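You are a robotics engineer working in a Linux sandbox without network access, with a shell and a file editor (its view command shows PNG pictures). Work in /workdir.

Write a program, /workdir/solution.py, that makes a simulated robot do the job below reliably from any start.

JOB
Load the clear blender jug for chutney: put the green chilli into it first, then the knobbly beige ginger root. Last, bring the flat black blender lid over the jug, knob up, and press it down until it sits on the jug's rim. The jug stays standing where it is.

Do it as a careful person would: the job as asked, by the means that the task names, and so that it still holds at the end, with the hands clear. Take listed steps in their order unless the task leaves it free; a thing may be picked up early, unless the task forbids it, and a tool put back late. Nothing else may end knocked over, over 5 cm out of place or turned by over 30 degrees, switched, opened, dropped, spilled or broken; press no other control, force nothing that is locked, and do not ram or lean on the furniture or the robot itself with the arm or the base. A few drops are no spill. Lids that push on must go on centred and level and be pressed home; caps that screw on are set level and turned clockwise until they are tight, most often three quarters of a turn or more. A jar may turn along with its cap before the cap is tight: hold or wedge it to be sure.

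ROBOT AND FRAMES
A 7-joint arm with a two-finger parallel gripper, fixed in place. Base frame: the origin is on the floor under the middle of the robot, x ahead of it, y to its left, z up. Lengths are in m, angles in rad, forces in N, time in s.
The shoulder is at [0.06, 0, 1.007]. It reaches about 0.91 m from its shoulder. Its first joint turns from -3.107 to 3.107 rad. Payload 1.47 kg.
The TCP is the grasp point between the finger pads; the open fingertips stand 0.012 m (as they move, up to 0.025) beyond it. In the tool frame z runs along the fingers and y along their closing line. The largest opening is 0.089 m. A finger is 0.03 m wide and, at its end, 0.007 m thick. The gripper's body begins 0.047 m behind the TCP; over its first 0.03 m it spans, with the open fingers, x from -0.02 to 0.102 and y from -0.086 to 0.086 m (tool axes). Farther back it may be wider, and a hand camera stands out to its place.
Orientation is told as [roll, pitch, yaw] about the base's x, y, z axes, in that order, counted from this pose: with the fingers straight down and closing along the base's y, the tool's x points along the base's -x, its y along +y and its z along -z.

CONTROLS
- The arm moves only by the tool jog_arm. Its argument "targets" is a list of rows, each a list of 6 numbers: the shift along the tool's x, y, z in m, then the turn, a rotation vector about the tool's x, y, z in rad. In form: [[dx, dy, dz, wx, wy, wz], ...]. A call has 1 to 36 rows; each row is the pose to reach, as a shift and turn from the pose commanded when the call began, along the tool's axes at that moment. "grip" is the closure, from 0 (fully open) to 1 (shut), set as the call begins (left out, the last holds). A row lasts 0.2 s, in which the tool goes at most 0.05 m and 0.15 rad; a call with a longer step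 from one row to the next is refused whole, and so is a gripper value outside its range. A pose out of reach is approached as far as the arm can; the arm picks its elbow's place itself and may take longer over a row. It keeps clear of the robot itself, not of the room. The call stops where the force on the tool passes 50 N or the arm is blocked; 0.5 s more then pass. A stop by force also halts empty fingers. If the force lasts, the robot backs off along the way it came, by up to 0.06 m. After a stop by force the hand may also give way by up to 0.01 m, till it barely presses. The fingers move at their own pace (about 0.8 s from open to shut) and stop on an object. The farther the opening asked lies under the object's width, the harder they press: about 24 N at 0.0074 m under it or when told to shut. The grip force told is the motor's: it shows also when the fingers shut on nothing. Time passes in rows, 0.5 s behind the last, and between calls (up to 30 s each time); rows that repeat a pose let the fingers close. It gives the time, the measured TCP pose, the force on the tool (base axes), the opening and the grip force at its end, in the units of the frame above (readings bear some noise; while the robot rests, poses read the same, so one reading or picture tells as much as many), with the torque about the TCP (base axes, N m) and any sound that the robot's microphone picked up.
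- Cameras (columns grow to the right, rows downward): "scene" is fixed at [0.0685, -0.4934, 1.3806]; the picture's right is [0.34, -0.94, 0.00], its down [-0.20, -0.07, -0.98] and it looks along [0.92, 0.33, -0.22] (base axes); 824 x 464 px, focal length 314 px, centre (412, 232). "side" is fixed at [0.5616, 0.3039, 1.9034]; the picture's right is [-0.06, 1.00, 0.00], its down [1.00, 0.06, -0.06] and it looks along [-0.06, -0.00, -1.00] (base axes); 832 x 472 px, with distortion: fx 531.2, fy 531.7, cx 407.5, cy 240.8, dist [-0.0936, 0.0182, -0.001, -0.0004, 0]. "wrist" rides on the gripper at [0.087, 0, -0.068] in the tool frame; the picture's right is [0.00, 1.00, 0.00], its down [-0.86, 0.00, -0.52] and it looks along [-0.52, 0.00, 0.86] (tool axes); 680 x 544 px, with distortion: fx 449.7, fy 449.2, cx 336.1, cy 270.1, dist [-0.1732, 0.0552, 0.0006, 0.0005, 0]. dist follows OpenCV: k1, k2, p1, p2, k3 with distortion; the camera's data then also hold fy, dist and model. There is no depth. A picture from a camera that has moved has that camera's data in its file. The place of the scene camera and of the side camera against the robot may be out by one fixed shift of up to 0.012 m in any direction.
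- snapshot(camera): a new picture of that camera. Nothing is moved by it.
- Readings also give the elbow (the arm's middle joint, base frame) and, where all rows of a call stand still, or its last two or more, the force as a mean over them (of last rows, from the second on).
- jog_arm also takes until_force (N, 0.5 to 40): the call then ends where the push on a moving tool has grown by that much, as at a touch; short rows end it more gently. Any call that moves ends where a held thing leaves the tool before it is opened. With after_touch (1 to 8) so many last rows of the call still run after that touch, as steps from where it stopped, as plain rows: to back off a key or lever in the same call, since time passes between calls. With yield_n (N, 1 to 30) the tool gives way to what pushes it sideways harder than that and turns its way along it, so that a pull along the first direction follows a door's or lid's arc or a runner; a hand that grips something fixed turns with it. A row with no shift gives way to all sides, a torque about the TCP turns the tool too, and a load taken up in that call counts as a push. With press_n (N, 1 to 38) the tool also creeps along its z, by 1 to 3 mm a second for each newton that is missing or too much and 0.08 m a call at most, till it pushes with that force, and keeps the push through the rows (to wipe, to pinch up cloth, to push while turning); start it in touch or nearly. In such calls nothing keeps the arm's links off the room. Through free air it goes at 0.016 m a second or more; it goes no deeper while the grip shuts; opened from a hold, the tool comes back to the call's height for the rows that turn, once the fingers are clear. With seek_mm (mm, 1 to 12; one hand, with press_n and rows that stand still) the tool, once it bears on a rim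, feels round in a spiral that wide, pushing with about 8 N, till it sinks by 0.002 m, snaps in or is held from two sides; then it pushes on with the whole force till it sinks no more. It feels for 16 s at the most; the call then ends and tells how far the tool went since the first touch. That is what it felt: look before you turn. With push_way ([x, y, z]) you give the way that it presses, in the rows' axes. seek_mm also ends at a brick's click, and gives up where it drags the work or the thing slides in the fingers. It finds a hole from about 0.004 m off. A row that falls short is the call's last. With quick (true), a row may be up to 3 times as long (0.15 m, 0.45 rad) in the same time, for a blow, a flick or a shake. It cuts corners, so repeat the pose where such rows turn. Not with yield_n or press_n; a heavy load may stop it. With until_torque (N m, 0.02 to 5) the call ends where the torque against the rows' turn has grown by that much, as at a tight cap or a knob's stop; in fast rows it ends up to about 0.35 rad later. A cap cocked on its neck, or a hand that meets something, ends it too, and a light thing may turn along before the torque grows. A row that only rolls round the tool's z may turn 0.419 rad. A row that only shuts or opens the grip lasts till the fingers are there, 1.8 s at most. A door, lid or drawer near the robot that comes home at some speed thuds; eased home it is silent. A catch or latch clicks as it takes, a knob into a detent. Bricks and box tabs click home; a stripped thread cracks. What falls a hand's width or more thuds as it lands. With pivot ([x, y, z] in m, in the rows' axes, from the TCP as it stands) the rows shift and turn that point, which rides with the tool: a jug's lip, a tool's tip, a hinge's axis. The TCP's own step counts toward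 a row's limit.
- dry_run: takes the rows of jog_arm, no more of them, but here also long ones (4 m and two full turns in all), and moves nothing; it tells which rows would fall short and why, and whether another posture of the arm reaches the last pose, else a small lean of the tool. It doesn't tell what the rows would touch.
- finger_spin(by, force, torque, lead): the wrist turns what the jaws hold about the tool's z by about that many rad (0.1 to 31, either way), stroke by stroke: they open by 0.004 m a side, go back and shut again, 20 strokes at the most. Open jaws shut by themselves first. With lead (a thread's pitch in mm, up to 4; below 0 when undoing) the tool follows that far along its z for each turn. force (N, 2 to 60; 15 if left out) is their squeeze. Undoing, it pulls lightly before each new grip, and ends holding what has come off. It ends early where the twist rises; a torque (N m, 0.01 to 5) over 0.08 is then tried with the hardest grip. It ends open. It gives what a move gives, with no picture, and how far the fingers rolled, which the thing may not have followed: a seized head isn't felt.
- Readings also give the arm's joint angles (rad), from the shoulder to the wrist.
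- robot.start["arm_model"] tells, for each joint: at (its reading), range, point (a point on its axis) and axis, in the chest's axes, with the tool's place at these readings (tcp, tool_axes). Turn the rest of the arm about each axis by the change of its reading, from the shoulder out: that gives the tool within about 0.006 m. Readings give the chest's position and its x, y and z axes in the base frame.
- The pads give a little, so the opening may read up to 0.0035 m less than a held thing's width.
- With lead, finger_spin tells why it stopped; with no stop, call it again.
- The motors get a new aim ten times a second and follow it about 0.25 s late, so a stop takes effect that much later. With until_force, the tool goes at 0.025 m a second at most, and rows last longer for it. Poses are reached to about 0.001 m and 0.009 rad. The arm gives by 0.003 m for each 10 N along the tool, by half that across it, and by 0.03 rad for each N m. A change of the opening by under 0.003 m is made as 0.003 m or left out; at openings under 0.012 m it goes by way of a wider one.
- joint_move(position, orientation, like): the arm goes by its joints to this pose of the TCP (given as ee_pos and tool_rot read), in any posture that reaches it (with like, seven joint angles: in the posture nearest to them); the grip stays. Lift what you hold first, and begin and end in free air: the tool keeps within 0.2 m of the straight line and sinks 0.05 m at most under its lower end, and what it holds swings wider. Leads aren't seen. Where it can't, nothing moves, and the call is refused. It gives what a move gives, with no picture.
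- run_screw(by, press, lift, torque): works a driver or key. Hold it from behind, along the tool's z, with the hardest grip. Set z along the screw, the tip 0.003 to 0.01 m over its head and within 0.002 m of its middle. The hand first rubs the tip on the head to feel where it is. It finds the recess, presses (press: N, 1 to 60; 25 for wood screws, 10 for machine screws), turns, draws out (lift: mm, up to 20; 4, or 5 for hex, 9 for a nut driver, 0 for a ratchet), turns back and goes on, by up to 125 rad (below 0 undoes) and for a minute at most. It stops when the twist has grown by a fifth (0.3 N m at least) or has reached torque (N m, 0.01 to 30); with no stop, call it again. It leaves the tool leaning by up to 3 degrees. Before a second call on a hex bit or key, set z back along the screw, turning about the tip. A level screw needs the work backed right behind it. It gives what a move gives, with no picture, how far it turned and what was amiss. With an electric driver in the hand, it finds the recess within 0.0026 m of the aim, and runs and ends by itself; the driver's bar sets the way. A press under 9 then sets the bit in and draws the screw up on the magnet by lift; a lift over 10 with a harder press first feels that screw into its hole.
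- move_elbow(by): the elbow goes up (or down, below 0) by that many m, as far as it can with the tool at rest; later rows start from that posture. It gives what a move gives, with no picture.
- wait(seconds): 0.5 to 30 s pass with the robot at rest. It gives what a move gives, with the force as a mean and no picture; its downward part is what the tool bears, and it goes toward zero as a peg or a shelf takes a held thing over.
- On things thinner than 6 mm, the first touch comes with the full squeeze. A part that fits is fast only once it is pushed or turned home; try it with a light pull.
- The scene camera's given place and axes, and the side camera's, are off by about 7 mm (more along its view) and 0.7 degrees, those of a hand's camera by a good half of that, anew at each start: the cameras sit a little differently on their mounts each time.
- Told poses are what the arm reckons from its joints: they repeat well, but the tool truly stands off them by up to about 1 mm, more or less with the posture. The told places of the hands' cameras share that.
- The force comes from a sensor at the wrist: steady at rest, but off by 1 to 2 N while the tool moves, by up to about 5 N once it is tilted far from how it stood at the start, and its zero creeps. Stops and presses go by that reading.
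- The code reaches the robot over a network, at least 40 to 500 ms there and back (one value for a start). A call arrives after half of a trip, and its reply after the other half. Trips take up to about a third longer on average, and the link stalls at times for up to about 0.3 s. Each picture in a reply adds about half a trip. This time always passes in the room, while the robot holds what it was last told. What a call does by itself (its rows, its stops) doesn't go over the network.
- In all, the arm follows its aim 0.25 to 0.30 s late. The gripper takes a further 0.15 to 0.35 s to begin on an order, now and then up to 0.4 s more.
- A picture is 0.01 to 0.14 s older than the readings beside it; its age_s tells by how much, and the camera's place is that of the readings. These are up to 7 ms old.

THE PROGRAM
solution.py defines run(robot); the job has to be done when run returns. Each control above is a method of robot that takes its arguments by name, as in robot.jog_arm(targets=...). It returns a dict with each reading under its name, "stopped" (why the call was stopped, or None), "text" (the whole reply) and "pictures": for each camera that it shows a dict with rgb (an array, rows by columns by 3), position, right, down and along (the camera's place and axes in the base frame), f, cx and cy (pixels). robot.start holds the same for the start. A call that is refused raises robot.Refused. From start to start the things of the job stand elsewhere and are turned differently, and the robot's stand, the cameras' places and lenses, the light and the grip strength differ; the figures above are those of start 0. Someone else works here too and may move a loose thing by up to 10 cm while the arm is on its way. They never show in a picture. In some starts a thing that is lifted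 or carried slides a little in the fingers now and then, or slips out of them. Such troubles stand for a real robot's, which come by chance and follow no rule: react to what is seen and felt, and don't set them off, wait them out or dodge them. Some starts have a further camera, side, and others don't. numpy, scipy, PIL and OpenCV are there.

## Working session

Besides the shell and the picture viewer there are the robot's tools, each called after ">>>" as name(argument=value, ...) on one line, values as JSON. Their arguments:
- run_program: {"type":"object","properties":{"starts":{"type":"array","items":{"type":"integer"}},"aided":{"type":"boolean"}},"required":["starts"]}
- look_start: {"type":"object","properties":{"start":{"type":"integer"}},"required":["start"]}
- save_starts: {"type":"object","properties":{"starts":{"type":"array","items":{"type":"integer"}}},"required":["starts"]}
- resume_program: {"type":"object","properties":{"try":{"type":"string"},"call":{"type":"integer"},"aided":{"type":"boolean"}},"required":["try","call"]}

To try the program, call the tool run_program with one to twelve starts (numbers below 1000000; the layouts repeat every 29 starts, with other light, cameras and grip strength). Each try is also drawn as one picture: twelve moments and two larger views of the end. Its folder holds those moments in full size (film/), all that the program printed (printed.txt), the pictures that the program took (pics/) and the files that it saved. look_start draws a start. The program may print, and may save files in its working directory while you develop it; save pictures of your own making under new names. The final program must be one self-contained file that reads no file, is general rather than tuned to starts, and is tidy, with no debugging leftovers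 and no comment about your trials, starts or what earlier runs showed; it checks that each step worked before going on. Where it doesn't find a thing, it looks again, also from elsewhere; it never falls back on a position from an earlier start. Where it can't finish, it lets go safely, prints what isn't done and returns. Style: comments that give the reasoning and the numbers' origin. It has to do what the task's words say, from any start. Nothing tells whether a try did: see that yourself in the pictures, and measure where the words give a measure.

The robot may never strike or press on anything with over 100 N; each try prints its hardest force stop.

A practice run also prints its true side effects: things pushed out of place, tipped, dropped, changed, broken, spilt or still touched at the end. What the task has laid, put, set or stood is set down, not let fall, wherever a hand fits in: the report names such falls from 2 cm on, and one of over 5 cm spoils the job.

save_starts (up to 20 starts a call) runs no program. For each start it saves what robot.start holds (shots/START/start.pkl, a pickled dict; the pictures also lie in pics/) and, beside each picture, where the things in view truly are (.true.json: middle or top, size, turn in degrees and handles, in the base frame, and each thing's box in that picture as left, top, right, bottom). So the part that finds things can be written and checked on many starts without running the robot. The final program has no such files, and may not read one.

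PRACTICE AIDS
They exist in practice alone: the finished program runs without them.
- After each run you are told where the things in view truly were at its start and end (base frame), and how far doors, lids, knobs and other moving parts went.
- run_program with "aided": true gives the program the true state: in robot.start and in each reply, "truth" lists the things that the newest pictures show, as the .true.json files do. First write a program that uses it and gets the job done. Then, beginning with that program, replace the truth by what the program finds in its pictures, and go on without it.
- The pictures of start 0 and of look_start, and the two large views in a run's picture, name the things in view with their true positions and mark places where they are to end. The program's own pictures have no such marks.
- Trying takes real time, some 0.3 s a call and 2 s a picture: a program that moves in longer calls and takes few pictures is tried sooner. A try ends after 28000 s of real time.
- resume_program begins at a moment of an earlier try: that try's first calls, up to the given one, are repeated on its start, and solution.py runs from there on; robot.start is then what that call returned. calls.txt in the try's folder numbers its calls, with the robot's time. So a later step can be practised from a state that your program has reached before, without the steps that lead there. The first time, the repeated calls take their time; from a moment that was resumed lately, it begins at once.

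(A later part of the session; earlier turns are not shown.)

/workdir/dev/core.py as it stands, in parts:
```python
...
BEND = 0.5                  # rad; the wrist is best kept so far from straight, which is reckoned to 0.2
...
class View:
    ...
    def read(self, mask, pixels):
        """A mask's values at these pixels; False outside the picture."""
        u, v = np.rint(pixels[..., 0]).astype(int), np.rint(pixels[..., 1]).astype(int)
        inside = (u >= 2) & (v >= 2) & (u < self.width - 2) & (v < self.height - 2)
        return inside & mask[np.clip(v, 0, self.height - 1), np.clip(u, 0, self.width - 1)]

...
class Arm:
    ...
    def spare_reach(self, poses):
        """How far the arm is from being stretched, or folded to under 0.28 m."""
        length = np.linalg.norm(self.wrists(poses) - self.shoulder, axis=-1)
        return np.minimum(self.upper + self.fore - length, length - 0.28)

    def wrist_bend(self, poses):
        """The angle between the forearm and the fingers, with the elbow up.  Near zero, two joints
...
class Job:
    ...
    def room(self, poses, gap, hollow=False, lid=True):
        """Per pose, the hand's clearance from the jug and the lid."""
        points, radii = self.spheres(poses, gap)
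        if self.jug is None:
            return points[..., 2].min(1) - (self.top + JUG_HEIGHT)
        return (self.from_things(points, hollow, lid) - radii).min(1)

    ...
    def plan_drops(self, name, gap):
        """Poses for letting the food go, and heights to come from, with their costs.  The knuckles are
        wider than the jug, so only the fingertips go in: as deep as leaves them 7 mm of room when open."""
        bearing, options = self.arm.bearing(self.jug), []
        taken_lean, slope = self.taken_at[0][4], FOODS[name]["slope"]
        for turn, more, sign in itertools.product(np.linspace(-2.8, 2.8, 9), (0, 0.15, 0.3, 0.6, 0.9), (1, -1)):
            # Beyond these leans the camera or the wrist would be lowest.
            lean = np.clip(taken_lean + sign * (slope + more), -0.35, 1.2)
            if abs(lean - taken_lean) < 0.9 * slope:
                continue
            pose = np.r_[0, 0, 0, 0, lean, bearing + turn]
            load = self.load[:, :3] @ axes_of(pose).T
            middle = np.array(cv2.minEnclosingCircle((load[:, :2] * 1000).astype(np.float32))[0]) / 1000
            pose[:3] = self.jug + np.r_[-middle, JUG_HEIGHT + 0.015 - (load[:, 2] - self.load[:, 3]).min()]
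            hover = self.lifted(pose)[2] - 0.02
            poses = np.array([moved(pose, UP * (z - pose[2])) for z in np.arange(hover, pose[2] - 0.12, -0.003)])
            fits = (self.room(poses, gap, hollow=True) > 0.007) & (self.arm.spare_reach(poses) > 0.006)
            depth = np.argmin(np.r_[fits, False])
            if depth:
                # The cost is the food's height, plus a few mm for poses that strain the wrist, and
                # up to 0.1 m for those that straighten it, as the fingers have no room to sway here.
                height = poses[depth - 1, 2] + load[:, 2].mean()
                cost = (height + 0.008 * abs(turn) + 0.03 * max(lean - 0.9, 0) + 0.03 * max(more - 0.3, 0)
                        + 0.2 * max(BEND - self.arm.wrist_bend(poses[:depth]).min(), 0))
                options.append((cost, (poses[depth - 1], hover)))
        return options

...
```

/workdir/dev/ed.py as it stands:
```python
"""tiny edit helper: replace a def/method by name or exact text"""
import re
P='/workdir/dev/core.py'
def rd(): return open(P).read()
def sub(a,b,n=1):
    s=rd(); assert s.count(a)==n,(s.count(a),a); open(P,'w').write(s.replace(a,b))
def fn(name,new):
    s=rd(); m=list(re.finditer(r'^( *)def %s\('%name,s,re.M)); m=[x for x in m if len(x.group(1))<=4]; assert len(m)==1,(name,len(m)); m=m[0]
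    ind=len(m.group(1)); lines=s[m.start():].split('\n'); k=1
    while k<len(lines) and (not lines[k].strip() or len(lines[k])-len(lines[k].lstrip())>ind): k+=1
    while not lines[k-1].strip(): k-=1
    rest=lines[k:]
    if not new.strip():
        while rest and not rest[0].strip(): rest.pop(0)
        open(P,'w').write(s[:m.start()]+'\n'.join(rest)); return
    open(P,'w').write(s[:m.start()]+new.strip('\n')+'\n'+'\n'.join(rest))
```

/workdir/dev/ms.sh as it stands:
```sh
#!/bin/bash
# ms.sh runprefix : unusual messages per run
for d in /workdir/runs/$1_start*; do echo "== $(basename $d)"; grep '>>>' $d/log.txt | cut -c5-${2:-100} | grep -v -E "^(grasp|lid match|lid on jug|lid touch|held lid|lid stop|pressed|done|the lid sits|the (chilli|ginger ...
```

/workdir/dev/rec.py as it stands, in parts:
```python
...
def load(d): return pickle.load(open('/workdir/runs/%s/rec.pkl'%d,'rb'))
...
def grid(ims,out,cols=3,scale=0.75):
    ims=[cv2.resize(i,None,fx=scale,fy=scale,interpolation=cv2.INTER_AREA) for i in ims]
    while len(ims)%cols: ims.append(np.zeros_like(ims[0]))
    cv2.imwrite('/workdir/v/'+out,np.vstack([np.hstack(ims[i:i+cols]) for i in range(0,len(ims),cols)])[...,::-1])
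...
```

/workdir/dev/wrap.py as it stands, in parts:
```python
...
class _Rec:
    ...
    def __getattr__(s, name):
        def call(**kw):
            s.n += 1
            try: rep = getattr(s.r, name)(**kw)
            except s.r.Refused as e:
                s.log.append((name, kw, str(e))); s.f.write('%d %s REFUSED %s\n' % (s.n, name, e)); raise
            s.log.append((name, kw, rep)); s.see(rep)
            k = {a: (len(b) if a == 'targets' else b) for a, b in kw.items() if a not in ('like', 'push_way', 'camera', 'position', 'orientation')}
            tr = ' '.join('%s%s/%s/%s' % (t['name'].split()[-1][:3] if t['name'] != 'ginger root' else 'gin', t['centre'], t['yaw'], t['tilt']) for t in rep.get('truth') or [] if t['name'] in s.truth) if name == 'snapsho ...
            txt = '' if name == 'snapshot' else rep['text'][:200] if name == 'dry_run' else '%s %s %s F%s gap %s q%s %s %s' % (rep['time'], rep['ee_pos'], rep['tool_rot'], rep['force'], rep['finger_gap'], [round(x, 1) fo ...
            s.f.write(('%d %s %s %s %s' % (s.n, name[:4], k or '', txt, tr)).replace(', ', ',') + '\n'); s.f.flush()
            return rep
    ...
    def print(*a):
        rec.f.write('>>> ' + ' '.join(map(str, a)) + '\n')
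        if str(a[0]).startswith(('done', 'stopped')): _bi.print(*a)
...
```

```bash
cd /workdir/dev && ./ms.sh 056; sed -n 58,76p ../runs/056_start128/log.txt | cut -c1-190; cat > e15.py <<'EOF'
from ed import *
sub('''            fits = (self.room(poses, gap, hollow=True) > 0.007) & (self.arm.spare_reach(poses) > 0.006)
            depth = np.argmin(np.r_[fits, False])
            if depth:
                # The cost is the food's height, plus a few mm for poses that strain the wrist, and
                # up to 0.1 m for those that straighten it, as the fingers have no room to sway here.
                height = poses[depth - 1, 2] + load[:, 2].mean()
                cost = (height + 0.008 * abs(turn) + 0.03 * max(lean - 0.9, 0) + 0.03 * max(more - 0.3, 0)
                        + 0.2 * max(BEND - self.arm.wrist_bend(poses[:depth]).min(), 0))
''','''            reach, bend = self.arm.spare_reach(poses), self.arm.wrist_bend(poses)
            depth = np.argmin(np.r_[(self.room(poses, gap, hollow=True) > 0.007) & (reach > 0.006), False])
            if depth:
                # The cost is the food's height, plus a few mm for poses that strain the arm, and up
                # to 0.1 m for those that straighten the wrist, as the fingers have no room to sway here.
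                height = poses[depth - 1, 2] + load[:, 2].mean()
                cost = (height + 0.008 * abs(turn) + 0.03 * max(lean - 0.9, 0) + 0.03 * max(more - 0.3, 0)
                        + max(0.02 - reach[:depth].min(), 0) + 0.2 * max(BEND - bend[:depth].min(), 0))
''')
EOF
python e15.py; awk 'length>115' core.py; cp core.py core_v12.py; cp core.py ../solution.py; md5sum ../solution.py
```

```text
== 056_start120
== 056_start128
the ginger isn't where it was
56 jog_ {'targets': 31} 118.7 [0.3491,0.6476,0.8721] [0.003,-0.295,1.761] F[0.5,0.1,-0.5] gap 0.0888 q[1.0,0.8,0.1,1.3,0.1,0.9,2.4]   
57 jog_ {'targets': 2} 119.9 [0.3498,0.6487,0.8737] [-0.003,-0.304,1.763] F[0.0,0.0,-1.0] gap 0.0888 q[1.0,0.8,0.1,1.3,0.1,0.8,2.4]   
58 snap   chi[0.551,0.409,0.854]/-11.0/141 jug[0.555,0.378,0.903]/-45.0/0 gin[0.345,0.679,0.814]/-86.0/0 lid[0.644,0.105,0.819]/170.0/0
59 jog_ {'targets': 17,'until_force': 3.5} 124.4 [0.3467,0.6631,0.8255] [0.002,-0.295,1.77] F[-0.2,0.3,-0.5] gap 0.0888 q[1.0,0.9,0.1,1.2,0.1,0.8,2.4]   
60 snap   chi[0.551,0.409,0.854]/-11.0/141 jug[0.555,0.378,0.903]/-45.0/0 gin[0.345,0.679,0.814]/-86.0/0 lid[0.644,0.105,0.819]/170.0/0
61 jog_ {'targets': 1,'grip': 1.0} 126.8 [0.3469,0.663,0.8257] [0.0,-0.297,1.77] F[-0.2,0.2,1.2] gap 0.0659 q[1.0,0.9,0.1,1.2,0.1,0.8,2.4]   
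62 jog_ {'targets': 3} 128.2 [0.3496,0.6481,0.8715] [-0.002,-0.3,1.763] F[0.1,0.3,-1.4] gap 0.0659 q[1.0,0.8,0.1,1.3,0.1,0.8,2.4]   
63 dry_ {'targets': 9} every row is in reach 
64 jog_ {'targets': 17} 133.4 [0.5422,0.3851,1.0648] [0.002,0.047,2.429] F[-0.1,0.1,-1.2] gap 0.0659 q[0.7,0.6,0.1,1.0,-0.1,1.6,1.4]   
65 snap   chi[0.551,0.409,0.854]/-11.0/141 jug[0.555,0.378,0.903]/-45.0/0 gin[0.534,0.393,1.049]/-49.0/20 lid[0.644,0.105,0.819]/170.0/0
66 jog_ {'targets': 15,'until_force': 3.5} 137.5 [0.542,0.3862,1.0081] [0.0,0.056,2.437] F[-0.2,0.4,-1.8] gap 0.0659 q[0.6,0.5,0.1,1.2,-0.1,1.4,1.4]   
67 jog_ {'targets': 1,'grip': 0.07977528089887631} 139.1 [0.5421,0.3865,1.0078] [0.0,0.056,2.438] F[0.2,0.3,-0.9] gap 0.0819 q[0.7,0.5,0.1,1.2,-0.1,1.4,1.4]   
68 jog_ {'targets': 3} 140.4 [0.5416,0.3854,1.0655] [-0.002,0.056,2.438] F[0.2,0.1,-0.5] gap 0.0819 q[0.7,0.5,0.1,1.0,-0.1,1.6,1.4]   
69 jog_ {'targets': 1,'grip': 0.0} 141.8 [0.5416,0.3855,1.065] [0.0,0.056,2.438] F[0.2,0.0,-0.6] gap 0.0888 q[0.7,0.5,0.1,1.0,-0.1,1.6,1.4]   
70 jog_ {'targets': 16} 145.8 [0.5023,0.3672,1.1406] [-0.004,0.487,-2.452] F[-0.1,0.5,-0.8] gap 0.0888 q[0.5,-0.0,0.2,1.8,0.0,0.9,-0.0]   
71 snap   chi[0.551,0.417,0.856]/-13.0/100 jug[0.555,0.378,0.903]/-45.0/0 gin[0.537,0.385,0.846]/-4.0/8 lid[0.644,0.105,0.819]/170.0/0
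>>> the ginger is in the jug
72 jog_ {'targets': 9} 148.8 [0.5983,0.0964,1.0999] [-0.003,0.48,-2.965] F[-0.1,0.2,-0.7] gap 0.0888 q[0.3,-0.1,-0.1,2.0,-0.0,0.8,0.0]   
73 snap   chi[0.551,0.417,0.856]/-13.0/100 jug[0.555,0.378,0.903]/-45.0/0 gin[0.537,0.385,0.846]/-4.0/8 lid[0.644,0.105,0.819]/170.0/0
73f4aee5527e6c0539d6d5496a6a97ab  ../solution.py
```

>>> run_program(starts=[129,130,131,132,133,134,135,136,137,138], aided=false)

```text
start 129: the program ran to its end; ended at 200 s after 103 calls; force stops 0; side effects: none; picture: runs/057_start129/film.png
truly, at the start (base frame, m): chilli middle [0.711, 0.275, 0.81], turned -33.0 degrees; blender jug middle [0.555, 0.379, 0.903], turned -45.0 degrees; ginger root middle [0.224, 0.663, 0.814], turned 170.0 degrees; blender lid middle [0.68, 0.089, 0.819], turned 68.0 degrees
truly, at the end (base frame, m): chilli middle [0.554, 0.375, 0.858], turned 17.0 degrees; blender jug middle [0.555, 0.379, 0.903], turned -45.0 degrees; ginger root middle [0.538, 0.399, 0.85], turned -172.0 degrees; blender lid middle [0.536, 0.396, 1.012], turned 99.0 degrees; tongs middle [0.735, 0.347, 0.815], turned -42.0 degrees; oil spoon middle [0.718, 0.435, 0.807], turned 127.0 degrees; right burner knob middle [0.574, 0.611, 0.881], turned to 0.0 degrees (shut 0.0, open 170.0)
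truly, parts that move: right burner knob turns from 0 (shut) to 170 (open) degrees: 0 at the start, 0 to 0 on the way, 0 at the end; spice rack drawer slides from 0 (shut) to 70 (open) mm: 0 at the start, 0 to 0 on the way, 0 at the end; top right drawers drawer slides from 0 (shut) to 475 (open) mm: 0 at the start, 0 to 0 on the way, 0 at the end; middle burner knob turns from 0 (shut) to 170 (open) degrees: 0 at the start, 0 to 0 on the way, 0 at the end; left burner knob turns from 0 (shut) to 170 (open) degrees: 0 at the start, 0 to 0 on the way, 0 at the end; second right drawers drawer slides from 0 (shut) to 475 (open) mm: 0 at the start, 0 to 0 on the way, 0 at the end; right pot cupboard door turns from 0 (shut) to 108 (open) degrees: 0 at the start, 0 to 0 on the way, 0 at the end
the chilli is in the jug
the ginger is in the jug
a move was stopped: stopped in row 9: the held thing left the tool; the commanded pose is now the measured one
the lid sits on the jug's rim
done: the chilli and the ginger are in the jug and its lid is on

start 130: the program ran to its end; ended at 155 s after 91 calls; force stops 0; side effects: none; picture: runs/057_start130/film.png
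truly, at the start (base frame, m): chilli middle [0.544, 0.245, 0.81], turned -13.0 degrees; blender jug middle [0.467, 0.476, 0.903], turned 144.0 degrees; ginger root middle [0.169, 0.521, 0.814], turned -45.0 degrees; blender lid middle [0.67, 0.074, 0.819], turned 41.0 degrees
truly, at the end (base frame, m): chilli middle [0.505, 0.451, 0.853], turned 31.0 degrees; blender jug middle [0.467, 0.476, 0.903], turned 144.0 degrees; ginger root middle [0.481, 0.464, 0.849], turned -154.0 degrees; blender lid middle [0.486, 0.461, 1.012], turned 82.0 degrees; right burner knob middle [0.574, 0.611, 0.881], turned to 0.0 degrees (shut 0.0, open 170.0); tongs middle [0.735, 0.347, 0.815], turned -42.0 degrees; oil spoon middle [0.718, 0.435, 0.807], turned 127.0 degrees
truly, parts that move: right burner knob turns from 0 (shut) to 170 (open) degrees: 0 at the start, 0 to 0 on the way, 0 at the end; right pot cupboard door turns from 0 (shut) to 108 (open) degrees: 0 at the start, 0 to 0 on the way, 0 at the end; middle burner knob turns from 0 (shut) to 170 (open) degrees: 0 at the start, 0 to 0 on the way, 0 at the end; left burner knob turns from 0 (shut) to 170 (open) degrees: 0 at the start, 0 to 0 on the way, 0 at the end; left pot cupboard door turns from 0 (shut) to 108 (open) degrees: 0 at the start, 0 to 0 on the way, 0 at the end; top right drawers drawer slides from 0 (shut) to 475 (open) mm: 0 at the start, 0 to 0 on the way, 0 at the end
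the chilli is in the jug
the ginger is in the jug
the lid sits on the jug's rim
done: the chilli and the ginger are in the jug and its lid is on

start 131: the program ran to its end; ended at 389 s after 204 calls; force stops 0; side effects: none; picture: runs/057_start131/film.png
truly, at the start (base frame, m): chilli middle [0.558, 0.237, 0.81], turned 141.0 degrees; blender jug middle [0.626, 0.308, 0.903], turned -45.0 degrees; ginger root middle [0.377, 0.503, 0.814], turned -86.0 degrees; blender lid middle [0.725, 0.07, 0.819], turned -9.0 degrees
truly, at the end (base frame, m): chilli middle [0.615, 0.318, 0.851], turned 157.0 degrees; blender jug middle [0.626, 0.308, 0.903], turned -45.0 degrees; ginger root middle [0.593, 0.336, 0.856], turned 40.0 degrees; blender lid middle [0.609, 0.327, 1.012], turned 15.0 degrees; tongs middle [0.806, 0.276, 0.815], turned -42.0 degrees; oil spoon middle [0.788, 0.364, 0.807], turned 127.0 degrees; right burner knob middle [0.645, 0.54, 0.881], turned to 0.0 degrees (shut 0.0, open 170.0)
truly, parts that move: right burner knob turns from 0 (shut) to 170 (open) degrees: 0 at the start, 0 to 0 on the way, 0 at the end; middle burner knob turns from 0 (shut) to 170 (open) degrees: 0 at the start, 0 to 0 on the way, 0 at the end; right pot cupboard door turns from 0 (shut) to 108 (open) degrees: 0 at the start, 0 to 0 on the way, 0 at the end; left pot cupboard door turns from 0 (shut) to 108 (open) degrees: 0 at the start, 0 to 0 on the way, 0 at the end; left burner knob turns from 0 (shut) to 170 (open) degrees: 0 at the start, 0 to 0 on the way, 0 at the end; top right drawers drawer slides from 0 (shut) to 475 (open) mm: 0 at the start, 0 to 0 on the way, 0 at the end; second right drawers drawer slides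 from 0 (shut) to 475 (open) mm: 0 at the start, 0 to 0 on the way, 0 at the end
the chilli has to be taken anew, by a better hold
the chilli is in the jug
the ginger isn't where it was
a move was stopped: stopped in row 5: the held thing left the tool; the commanded pose is now the measured one
a move was stopped: stopped in row 10: the held thing left the tool; the commanded pose is now the measured one
a move was stopped: stopped in row 9: the held thing left the tool; the commanded pose is now the measured one
a move was stopped: stopped in row 3: the held thing left the tool; the commanded pose is now the measured one
a move was stopped: stopped in row 23: the held thing left the tool; the commanded pose is now the measured one
the ginger is in the jug
the lid sits on the jug's rim
done: the chilli and the ginger are in the jug and its lid is on

start 132: the program ran to its end; ended at 177 s after 96 calls; force stops 0; side effects: none; picture: runs/057_start132/film.png
truly, at the start (base frame, m): chilli middle [0.424, 0.215, 0.81], turned 0.0 degrees; blender jug middle [0.555, 0.308, 0.903], turned -45.0 degrees; ginger root middle [0.241, 0.448, 0.814], turned -35.0 degrees; blender lid middle [0.673, 0.092, 0.819], turned -60.0 degrees
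truly, at the end (base frame, m): chilli middle [0.544, 0.333, 0.852], turned 3.0 degrees; blender jug middle [0.555, 0.308, 0.903], turned -45.0 degrees; ginger root middle [0.536, 0.309, 0.85], turned -9.0 degrees; blender lid middle [0.537, 0.326, 1.012], turned -38.0 degrees; tongs middle [0.735, 0.276, 0.815], turned -42.0 degrees; oil spoon middle [0.718, 0.364, 0.807], turned 127.0 degrees; right burner knob middle [0.574, 0.54, 0.881], turned to 0.0 degrees (shut 0.0, open 170.0)
truly, parts that move: right burner knob turns from 0 (shut) to 170 (open) degrees: 0 at the start, 0 to 0 on the way, 0 at the end; middle burner knob turns from 0 (shut) to 170 (open) degrees: 0 at the start, 0 to 0 on the way, 0 at the end; right pot cupboard door turns from 0 (shut) to 108 (open) degrees: 0 at the start, 0 to 0 on the way, 0 at the end; left pot cupboard door turns from 0 (shut) to 108 (open) degrees: 0 at the start, 0 to 0 on the way, 0 at the end; left burner knob turns from 0 (shut) to 170 (open) degrees: 0 at the start, 0 to 0 on the way, 0 at the end
the chilli is in the jug
the ginger isn't where it was
the ginger is in the jug
the lid sits on the jug's rim
done: the chilli and the ginger are in the jug and its lid is on

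start 133: the program ran to its end; ended at 157 s after 92 calls; force stops 0; side effects: none; picture: runs/057_start133/film.png
truly, at the start (base frame, m): chilli middle [0.611, 0.32, 0.81], turned 40.0 degrees; blender jug middle [0.482, 0.442, 0.903], turned -134.0 degrees; ginger root middle [0.363, 0.531, 0.814], turned 160.0 degrees; blender lid middle [0.685, 0.093, 0.819], turned -67.0 degrees
truly, at the end (base frame, m): chilli middle [0.507, 0.465, 0.852], turned 18.0 degrees; blender jug middle [0.482, 0.442, 0.903], turned -134.0 degrees; ginger root middle [0.503, 0.441, 0.854], turned 9.0 degrees; blender lid middle [0.5, 0.461, 1.012], turned -29.0 degrees; right burner knob middle [0.575, 0.611, 0.881], turned to 0.0 degrees (shut 0.0, open 170.0); tongs middle [0.735, 0.346, 0.815], turned -42.0 degrees; oil spoon middle [0.718, 0.435, 0.807], turned 127.0 degrees
truly, parts that move: right burner knob turns from 0 (shut) to 170 (open) degrees: 0 at the start, 0 to 0 on the way, 0 at the end; spice rack drawer slides from 0 (shut) to 70 (open) mm: 0 at the start, 0 to 0 on the way, 0 at the end; right pot cupboard door turns from 0 (shut) to 108 (open) degrees: 0 at the start, 0 to 0 on the way, 0 at the end; middle burner knob turns from 0 (shut) to 170 (open) degrees: 0 at the start, 0 to 0 on the way, 0 at the end; left burner knob turns from 0 (shut) to 170 (open) degrees: 0 at the start, 0 to 0 on the way, 0 at the end; left pot cupboard door turns from 0 (shut) to 108 (open) degrees: 0 at the start, 0 to 0 on the way, 0 at the end; top right drawers drawer slides from 0 (shut) to 475 (open) mm: 0 at the start, 0 to 0 on the way, 0 at the end; second right drawers drawer slides from 0 (shut) to 475 (open) mm: 0 at the start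, 0 to 0 on the way, 0 at the end
the chilli is in the jug
the ginger is in the jug
the lid sits on the jug's rim
done: the chilli and the ginger are in the jug and its lid is on

start 134: the program ran to its end; ended at 166 s after 100 calls; force stops 0; side effects: none; picture: runs/057_start134/film.png
truly, at the start (base frame, m): chilli middle [0.404, 0.336, 0.81], turned -14.0 degrees; blender jug middle [0.626, 0.308, 0.903], turned -45.0 degrees; ginger root middle [0.465, 0.436, 0.814], turned -119.0 degrees; blender lid middle [0.73, 0.119, 0.819], turned -51.0 degrees
truly, at the end (base frame, m): chilli middle [0.617, 0.332, 0.852], turned 4.0 degrees; blender jug middle [0.626, 0.308, 0.903], turned -45.0 degrees; ginger root middle [0.605, 0.308, 0.851], turned 144.0 degrees; blender lid middle [0.608, 0.325, 1.012], turned -30.0 degrees; tongs middle [0.806, 0.276, 0.815], turned -42.0 degrees; oil spoon middle [0.788, 0.364, 0.807], turned 127.0 degrees; right burner knob middle [0.645, 0.54, 0.881], turned to 0.0 degrees (shut 0.0, open 170.0)
truly, parts that move: right burner knob turns from 0 (shut) to 170 (open) degrees: 0 at the start, 0 to 0 on the way, 0 at the end; middle burner knob turns from 0 (shut) to 170 (open) degrees: 0 at the start, 0 to 0 on the way, 0 at the end; left pot cupboard door turns from 0 (shut) to 108 (open) degrees: 0 at the start, 0 to 0 on the way, 0 at the end; top right drawers drawer slides from 0 (shut) to 475 (open) mm: 0 at the start, 0 to 0 on the way, 0 at the end; spice rack drawer slides from 0 (shut) to 70 (open) mm: 0 at the start, 0 to 0 on the way, 0 at the end; right pot cupboard door turns from 0 (shut) to 108 (open) degrees: 0 at the start, 0 to 0 on the way, 0 at the end
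the chilli is in the jug
the ginger isn't where it was
the ginger is in the jug
the lid sits on the jug's rim
done: the chilli and the ginger are in the jug and its lid is on

start 135: the program ran to its end; ended at 186 s after 90 calls; force stops 0; side effects: none; picture: runs/057_start135/film.png
truly, at the start (base frame, m): chilli middle [0.497, 0.243, 0.81], turned -125.0 degrees; blender jug middle [0.371, 0.378, 0.903], turned -13.0 degrees; ginger root middle [0.18, 0.449, 0.814], turned -106.0 degrees; blender lid middle [0.704, 0.006, 0.819], turned 64.0 degrees
truly, at the end (base frame, m): chilli middle [0.362, 0.376, 0.854], turned -146.0 degrees; blender jug middle [0.371, 0.378, 0.903], turned -13.0 degrees; ginger root middle [0.335, 0.392, 0.849], turned -132.0 degrees; blender lid middle [0.347, 0.384, 1.012], turned 117.0 degrees; right burner knob middle [0.574, 0.54, 0.881], turned to 0.0 degrees (shut 0.0, open 170.0)
truly, parts that move: right burner knob turns from 0 (shut) to 170 (open) degrees: 0 at the start, 0 to 0 on the way, 0 at the end; middle burner knob turns from 0 (shut) to 170 (open) degrees: 0 at the start, 0 to 0 on the way, 0 at the end; right pot cupboard door turns from 0 (shut) to 108 (open) degrees: 0 at the start, 0 to 0 on the way, 0 at the end; left pot cupboard door turns from 0 (shut) to 108 (open) degrees: 0 at the start, 0 to 0 on the way, 0 at the end; left burner knob turns from 0 (shut) to 170 (open) degrees: 0 at the start, 0 to 0 on the way, 0 at the end; top right drawers drawer slides from 0 (shut) to 475 (open) mm: 0 at the start, 0 to 0 on the way, 0 at the end; second right drawers drawer slides from 0 (shut) to 475 (open) mm: 0 at the start, 0 to 0 on the way, 0 at the end; kitchen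 scale tare button slides from 0 (shut) to 2 (open) mm: -0 at the start, -0 to -0 on the way, -0 at the end
the chilli is in the jug
the ginger is in the jug
the lid sits on the jug's rim
done: the chilli and the ginger are in the jug and its lid is on

start 136: the program ran to its end; ended at 181 s after 89 calls; force stops 0; side effects: none; picture: runs/057_start136/film.png
truly, at the start (base frame, m): chilli middle [0.486, 0.14, 0.81], turned 158.0 degrees; blender jug middle [0.555, 0.308, 0.903], turned -45.0 degrees; ginger root middle [0.407, 0.441, 0.814], turned 72.0 degrees; blender lid middle [0.676, -0.028, 0.819], turned 46.0 degrees
truly, at the end (base frame, m): chilli middle [0.547, 0.326, 0.85], turned -173.0 degrees; blender jug middle [0.555, 0.308, 0.903], turned -45.0 degrees; ginger root middle [0.532, 0.321, 0.858], turned 17.0 degrees; blender lid middle [0.539, 0.328, 1.012], turned 80.0 degrees; tongs middle [0.735, 0.276, 0.815], turned -42.0 degrees; oil spoon middle [0.718, 0.364, 0.807], turned 127.0 degrees; right burner knob middle [0.574, 0.54, 0.881], turned to 0.0 degrees (shut 0.0, open 170.0)
truly, parts that move: right burner knob turns from 0 (shut) to 170 (open) degrees: 0 at the start, 0 to 0 on the way, 0 at the end; middle burner knob turns from 0 (shut) to 170 (open) degrees: 0 at the start, 0 to 0 on the way, 0 at the end; right pot cupboard door turns from 0 (shut) to 108 (open) degrees: 0 at the start, 0 to 0 on the way, 0 at the end; left pot cupboard door turns from 0 (shut) to 108 (open) degrees: 0 at the start, 0 to 0 on the way, 0 at the end; top right drawers drawer slides from 0 (shut) to 475 (open) mm: 0 at the start, 0 to 0 on the way, 0 at the end; second right drawers drawer slides from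 0 (shut) to 475 (open) mm: 0 at the start, 0 to 0 on the way, 0 at the end
the chilli is in the jug
the ginger is in the jug
the lid sits on the jug's rim
done: the chilli and the ginger are in the jug and its lid is on

start 137: the program ran to its end; ended at 172 s after 90 calls; force stops 0; side effects: none; picture: runs/057_start137/film.png
truly, at the start (base frame, m): chilli middle [0.418, 0.294, 0.81], turned -86.0 degrees; blender jug middle [0.424, 0.475, 0.903], turned 134.0 degrees; ginger root middle [0.238, 0.467, 0.814], turned -18.0 degrees; blender lid middle [0.679, 0.102, 0.819], turned -86.0 degrees
truly, at the end (base frame, m): chilli middle [0.422, 0.463, 0.853], turned 99.0 degrees; blender jug middle [0.424, 0.475, 0.903], turned 134.0 degrees; ginger root middle [0.454, 0.446, 0.851], turned 62.0 degrees; blender lid middle [0.441, 0.458, 1.012], turned -45.0 degrees; right burner knob middle [0.61, 0.575, 0.881], turned to 0.0 degrees (shut 0.0, open 170.0)
truly, parts that move: right burner knob turns from 0 (shut) to 170 (open) degrees: 0 at the start, 0 to 0 on the way, 0 at the end; middle burner knob turns from 0 (shut) to 170 (open) degrees: 0 at the start, 0 to 0 on the way, 0 at the end; left pot cupboard door turns from 0 (shut) to 108 (open) degrees: 0 at the start, 0 to 0 on the way, 0 at the end; right pot cupboard door turns from 0 (shut) to 108 (open) degrees: 0 at the start, 0 to 0 on the way, 0 at the end; left burner knob turns from 0 (shut) to 170 (open) degrees: 0 at the start, 0 to 0 on the way, 0 at the end; top right drawers drawer slides from 0 (shut) to 475 (open) mm: 0 at the start, 0 to 0 on the way, 0 at the end; second right drawers drawer slides from 0 (shut) to 475 (open) mm: 0 at the start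, 0 to 0 on the way, 0 at the end
the chilli is in the jug
the ginger is in the jug
the lid sits on the jug's rim
done: the chilli and the ginger are in the jug and its lid is on

start 138: the program ran to its end; ended at 151 s after 87 calls; force stops 0; side effects: none; picture: runs/057_start138/film.png
truly, at the start (base frame, m): chilli middle [0.462, 0.29, 0.81], turned 165.0 degrees; blender jug middle [0.555, 0.379, 0.903], turned -45.0 degrees; ginger root middle [0.3, 0.407, 0.814], turned 175.0 degrees; blender lid middle [0.668, 0.101, 0.819], turned -16.0 degrees
truly, at the end (base frame, m): chilli middle [0.544, 0.411, 0.852], turned -167.0 degrees; blender jug middle [0.555, 0.379, 0.903], turned -45.0 degrees; ginger root middle [0.529, 0.395, 0.855], turned -131.0 degrees; blender lid middle [0.537, 0.395, 1.012], turned 14.0 degrees; tongs middle [0.735, 0.347, 0.815], turned -42.0 degrees; oil spoon middle [0.718, 0.435, 0.807], turned 127.0 degrees; right burner knob middle [0.574, 0.611, 0.881], turned to 0.0 degrees (shut 0.0, open 170.0); paprika jar middle [0.944, 0.386, 1.045], turned -135.0 degrees
truly, parts that move: right burner knob turns from 0 (shut) to 170 (open) degrees: 0 at the start, 0 to 0 on the way, 0 at the end; top right drawers drawer slides from 0 (shut) to 475 (open) mm: 0 at the start, 0 to 0 on the way, 0 at the end
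the chilli is in the jug
the ginger is in the jug
the lid sits on the jug's rim
done: the chilli and the ginger are in the jug and its lid is on
```

View /workdir/runs/057_start131/film.png

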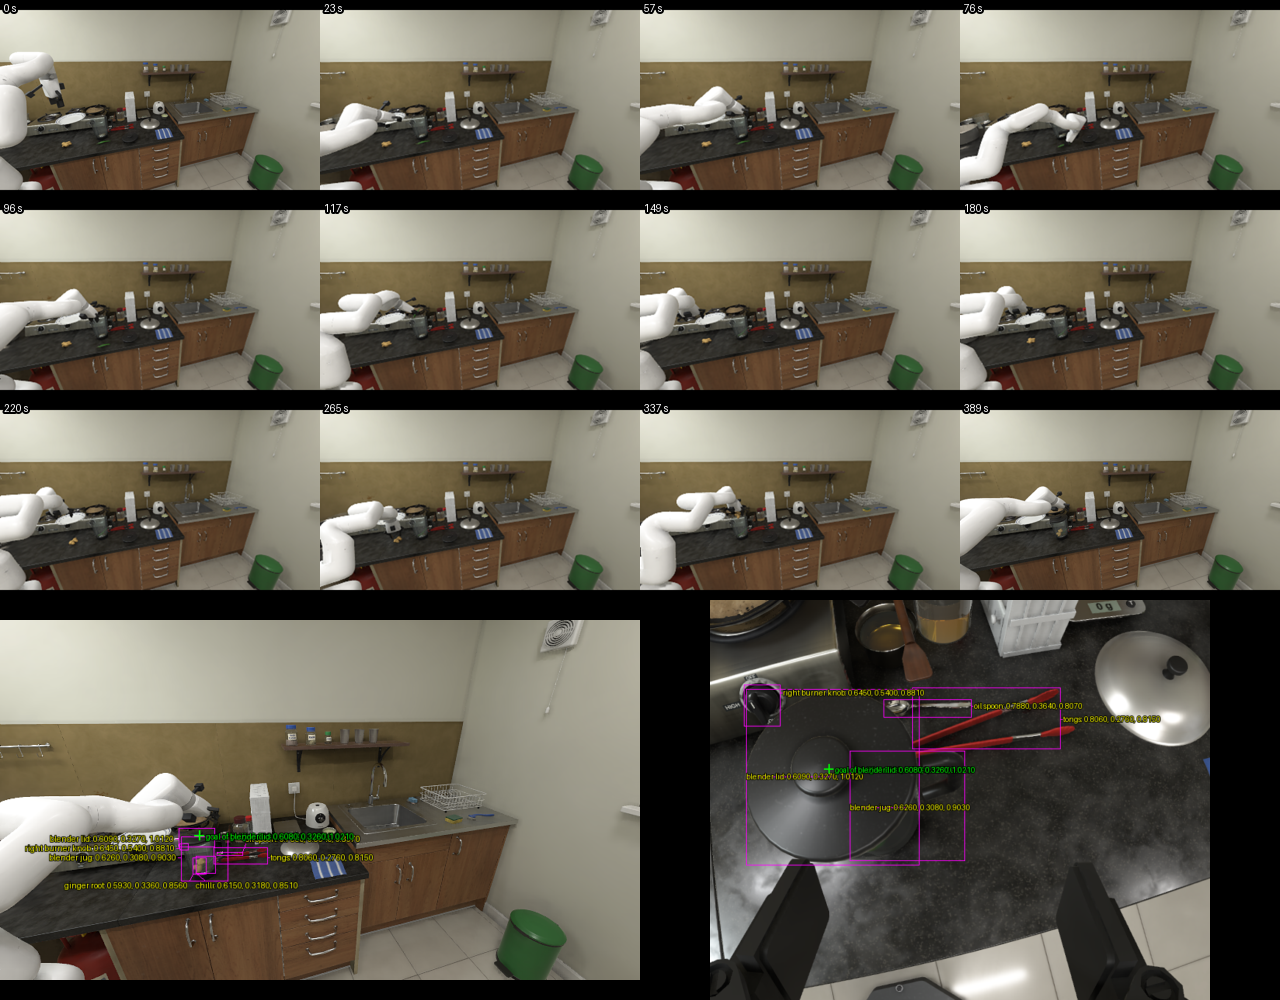

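```bash
cd /workdir/dev && cat > t29.py <<'EOF'
from rec import *
fs=sorted(glob.glob('/workdir/runs/057_start131/pics/*wrist.png'))
print(len(fs))
ims=[]
for f in fs[19:49]:
    im=cv2.imread(f)[...,::-1]; im=np.ascontiguousarray((255*(im/255.)**0.7).astype(np.uint8))
    cv2.putText(im,f[-13:-10],(5,50),0,1.8,(255,255,0),4); ims.append(im)
grid(ims,'a.png',6,0.36)
EOF
python t29.py
```

```text
51
```

View /workdir/v/a.png

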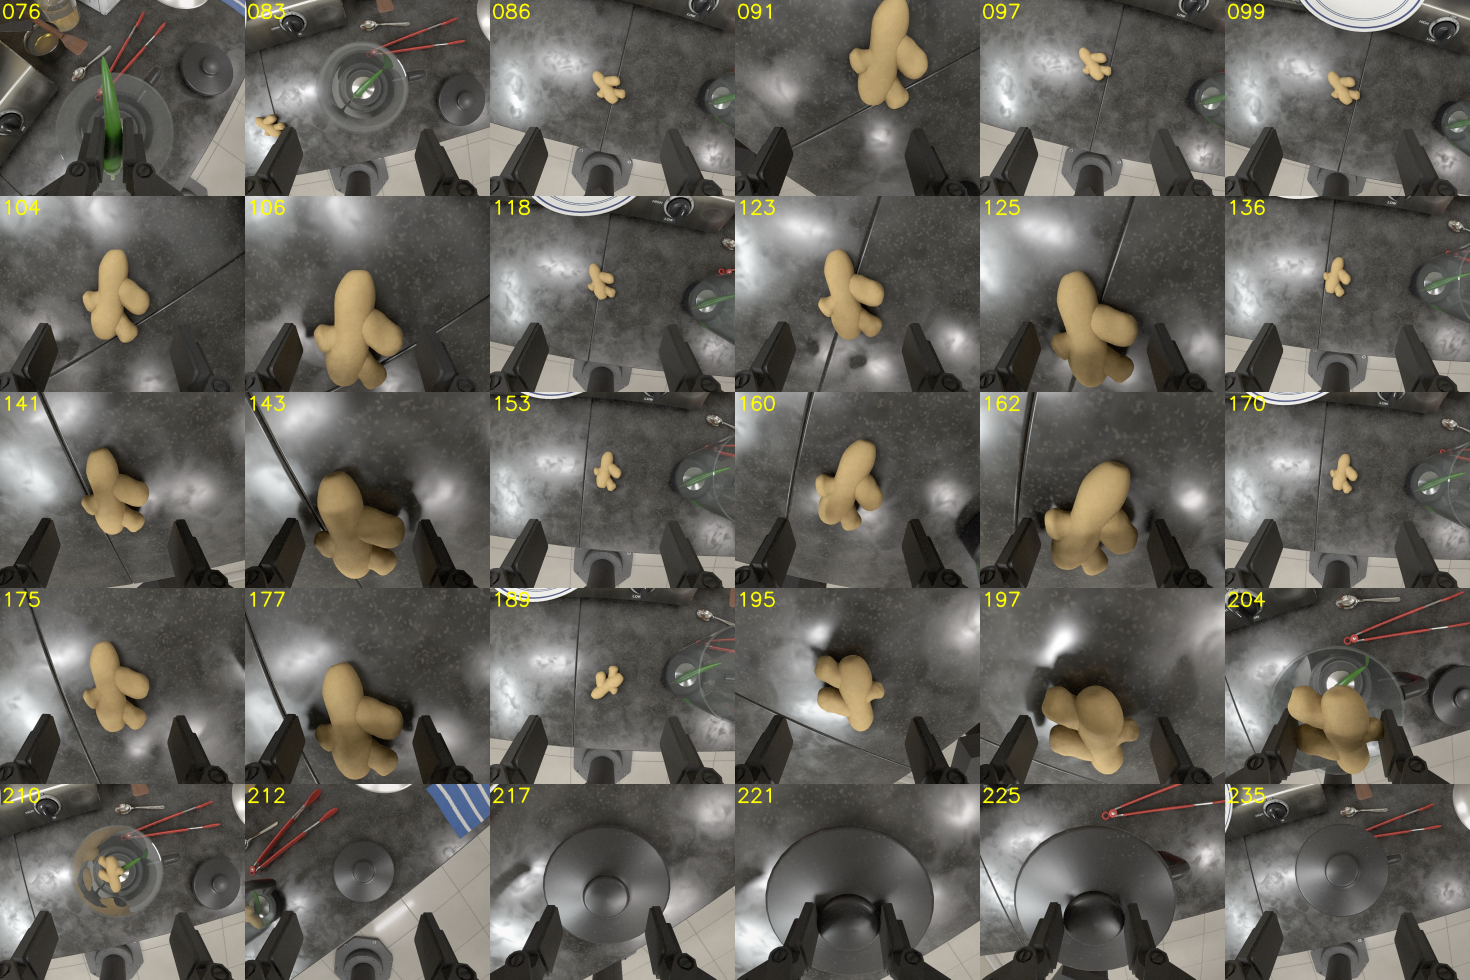

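```bash
cd /workdir && cat dev/core.py dev/wrap.py | sed "s/rep\['finger_gap'\], \[round/(rep['finger_gap'], rep['grip_force']), [round/" > solution.py
```

```text
(no output)
```

>>> run_program(starts=[131], aided=true)

```text
start 131: the program ran to its end; ended at 270 s after 145 calls; force stops 0; side effects: none; picture: runs/058_start131/film.png
truly, at the start (base frame, m): chilli middle [0.558, 0.237, 0.81], turned 141.0 degrees; blender jug middle [0.626, 0.308, 0.903], turned -45.0 degrees; ginger root middle [0.377, 0.503, 0.814], turned -86.0 degrees; blender lid middle [0.725, 0.07, 0.819], turned -9.0 degrees
truly, at the end (base frame, m): chilli middle [0.601, 0.341, 0.853], turned -122.0 degrees; blender jug middle [0.626, 0.308, 0.903], turned -45.0 degrees; ginger root middle [0.617, 0.31, 0.853], turned 50.0 degrees; blender lid middle [0.606, 0.324, 1.012], turned 16.0 degrees; tongs middle [0.806, 0.276, 0.815], turned -42.0 degrees; oil spoon middle [0.788, 0.364, 0.807], turned 127.0 degrees; right burner knob middle [0.645, 0.54, 0.881], turned to 0.0 degrees (shut 0.0, open 170.0)
truly, parts that move: right burner knob turns from 0 (shut) to 170 (open) degrees: 0 at the start, 0 to 0 on the way, 0 at the end; middle burner knob turns from 0 (shut) to 170 (open) degrees: 0 at the start, 0 to 0 on the way, 0 at the end; right pot cupboard door turns from 0 (shut) to 108 (open) degrees: 0 at the start, 0 to 0 on the way, 0 at the end; left pot cupboard door turns from 0 (shut) to 108 (open) degrees: 0 at the start, 0 to 0 on the way, 0 at the end; left burner knob turns from 0 (shut) to 170 (open) degrees: 0 at the start, 0 to 0 on the way, 0 at the end; top right drawers drawer slides from 0 (shut) to 475 (open) mm: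 0 at the start, 0 to 0 on the way, 0 at the end; second right drawers drawer slides from 0 (shut) to 475 (open) mm: 0 at the start, 0 to 0 on the way, 0 at the end
done: the chilli and the ginger are in the jug and its lid is on
```

```bash
cd /workdir && cp dev/core.py solution.py; d=$(ls -d runs/058_start131); grep -B4 -A1 "held thing left" $d/log.txt | grep -v -E "dry_|>>>|snap" | cut -c1-175 | sed 's/q\[[^]]*\]//' | head -40; cd dev; cat > t30.py <<'EOF'
# how often does a carry end in a loss, per thing, in starts with and without any loss?
import glob,re,collections,os
S=collections.defaultdict(lambda:collections.Counter())
for f in glob.glob('/workdir/runs/0[3-5]*/printed.txt')+glob.glob('/workdir/runs/0[3-5]*/log.txt'):
    d=os.path.basename(os.path.dirname(f)); run,start=d.split('_start')
    if int(run)<39: continue
    t=open(f).read()
    if f.endswith('printed.txt') and os.path.exists(f.replace('printed','log')): continue
    stage=0
    for l in t.split('\n'):
        if f.endswith('log.txt') and not l.startswith('>>>'): continue
        if 'chilli is in' in l: stage=1
        if 'ginger is in' in l: stage=2
        if 'held thing left' in l or 'slipped out' in l: S[int(start)][run,'cgl'[stage]]+=1
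    S[int(start)][run,'-']+=0
for s in sorted(S):
    runs=sorted({r for r,_ in S[s]})
    if len(runs)>1: print(s,[(r,{k:v for (q,k),v in S[s].items() if q==r and v}) for r in runs])
EOF
python t30.py
```

```text
86 jog_ {'targets': 1,'grip': 1.0} 171.9 [0.4324,0.5315,0.8202] [-0.003,0.0,1.918] F[-0.3,0.2,0.0] gap (0.0657,22.7)    
87 jog_ {'targets': 3} 173.2 [0.4329,0.5316,0.8704] [0.0,0.001,1.909] F[-0.2,0.1,-0.5] gap (0.0657,22.9)    
90 jog_ {'targets': 27} 179.3 [0.4576,0.4446,1.0218] [0.0,-0.003,-2.601] F[-0.8,0.2,-0.2] gap (0.0144,0.9)  stopped in row 20: the held thing le
91 wait {'seconds': 1.0} 181.1 [0.4579,0.4443,1.0216] [0.0,-0.005,-2.601] F[-0.3,0.1,0.0] gap (0.0,18.8)    
71 [('048', {}), ('049', {})]
73 [('048', {}), ('050', {})]
86 [('048', {}), ('049', {'c': 1})]
100 [('039', {}), ('050', {}), ('052', {})]
101 [('039', {}), ('052', {'g': 1})]
102 [('039', {}), ('052', {})]
103 [('039', {'g': 1, 'l': 1}), ('050', {})]
104 [('039', {}), ('052', {})]
106 [('039', {'l': 1}), ('050', {})]
107 [('039', {}), ('040', {'g': 1}), ('043', {}), ('044', {}), ('045', {'c': 1}), ('050', {})]
109 [('039', {}), ('050', {}), ('051', {}), ('052', {})]
120 [('054', {}), ('056', {})]
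128 [('054', {}), ('055', {}), ('056', {})]
131 [('057', {'g': 5}), ('058', {'g': 1})]
```

```bash
cd /workdir && md5sum solution.py dev/core_v12.py
```

```text
73f4aee5527e6c0539d6d5496a6a97ab  solution.py
73f4aee5527e6c0539d6d5496a6a97ab  dev/core_v12.py
```

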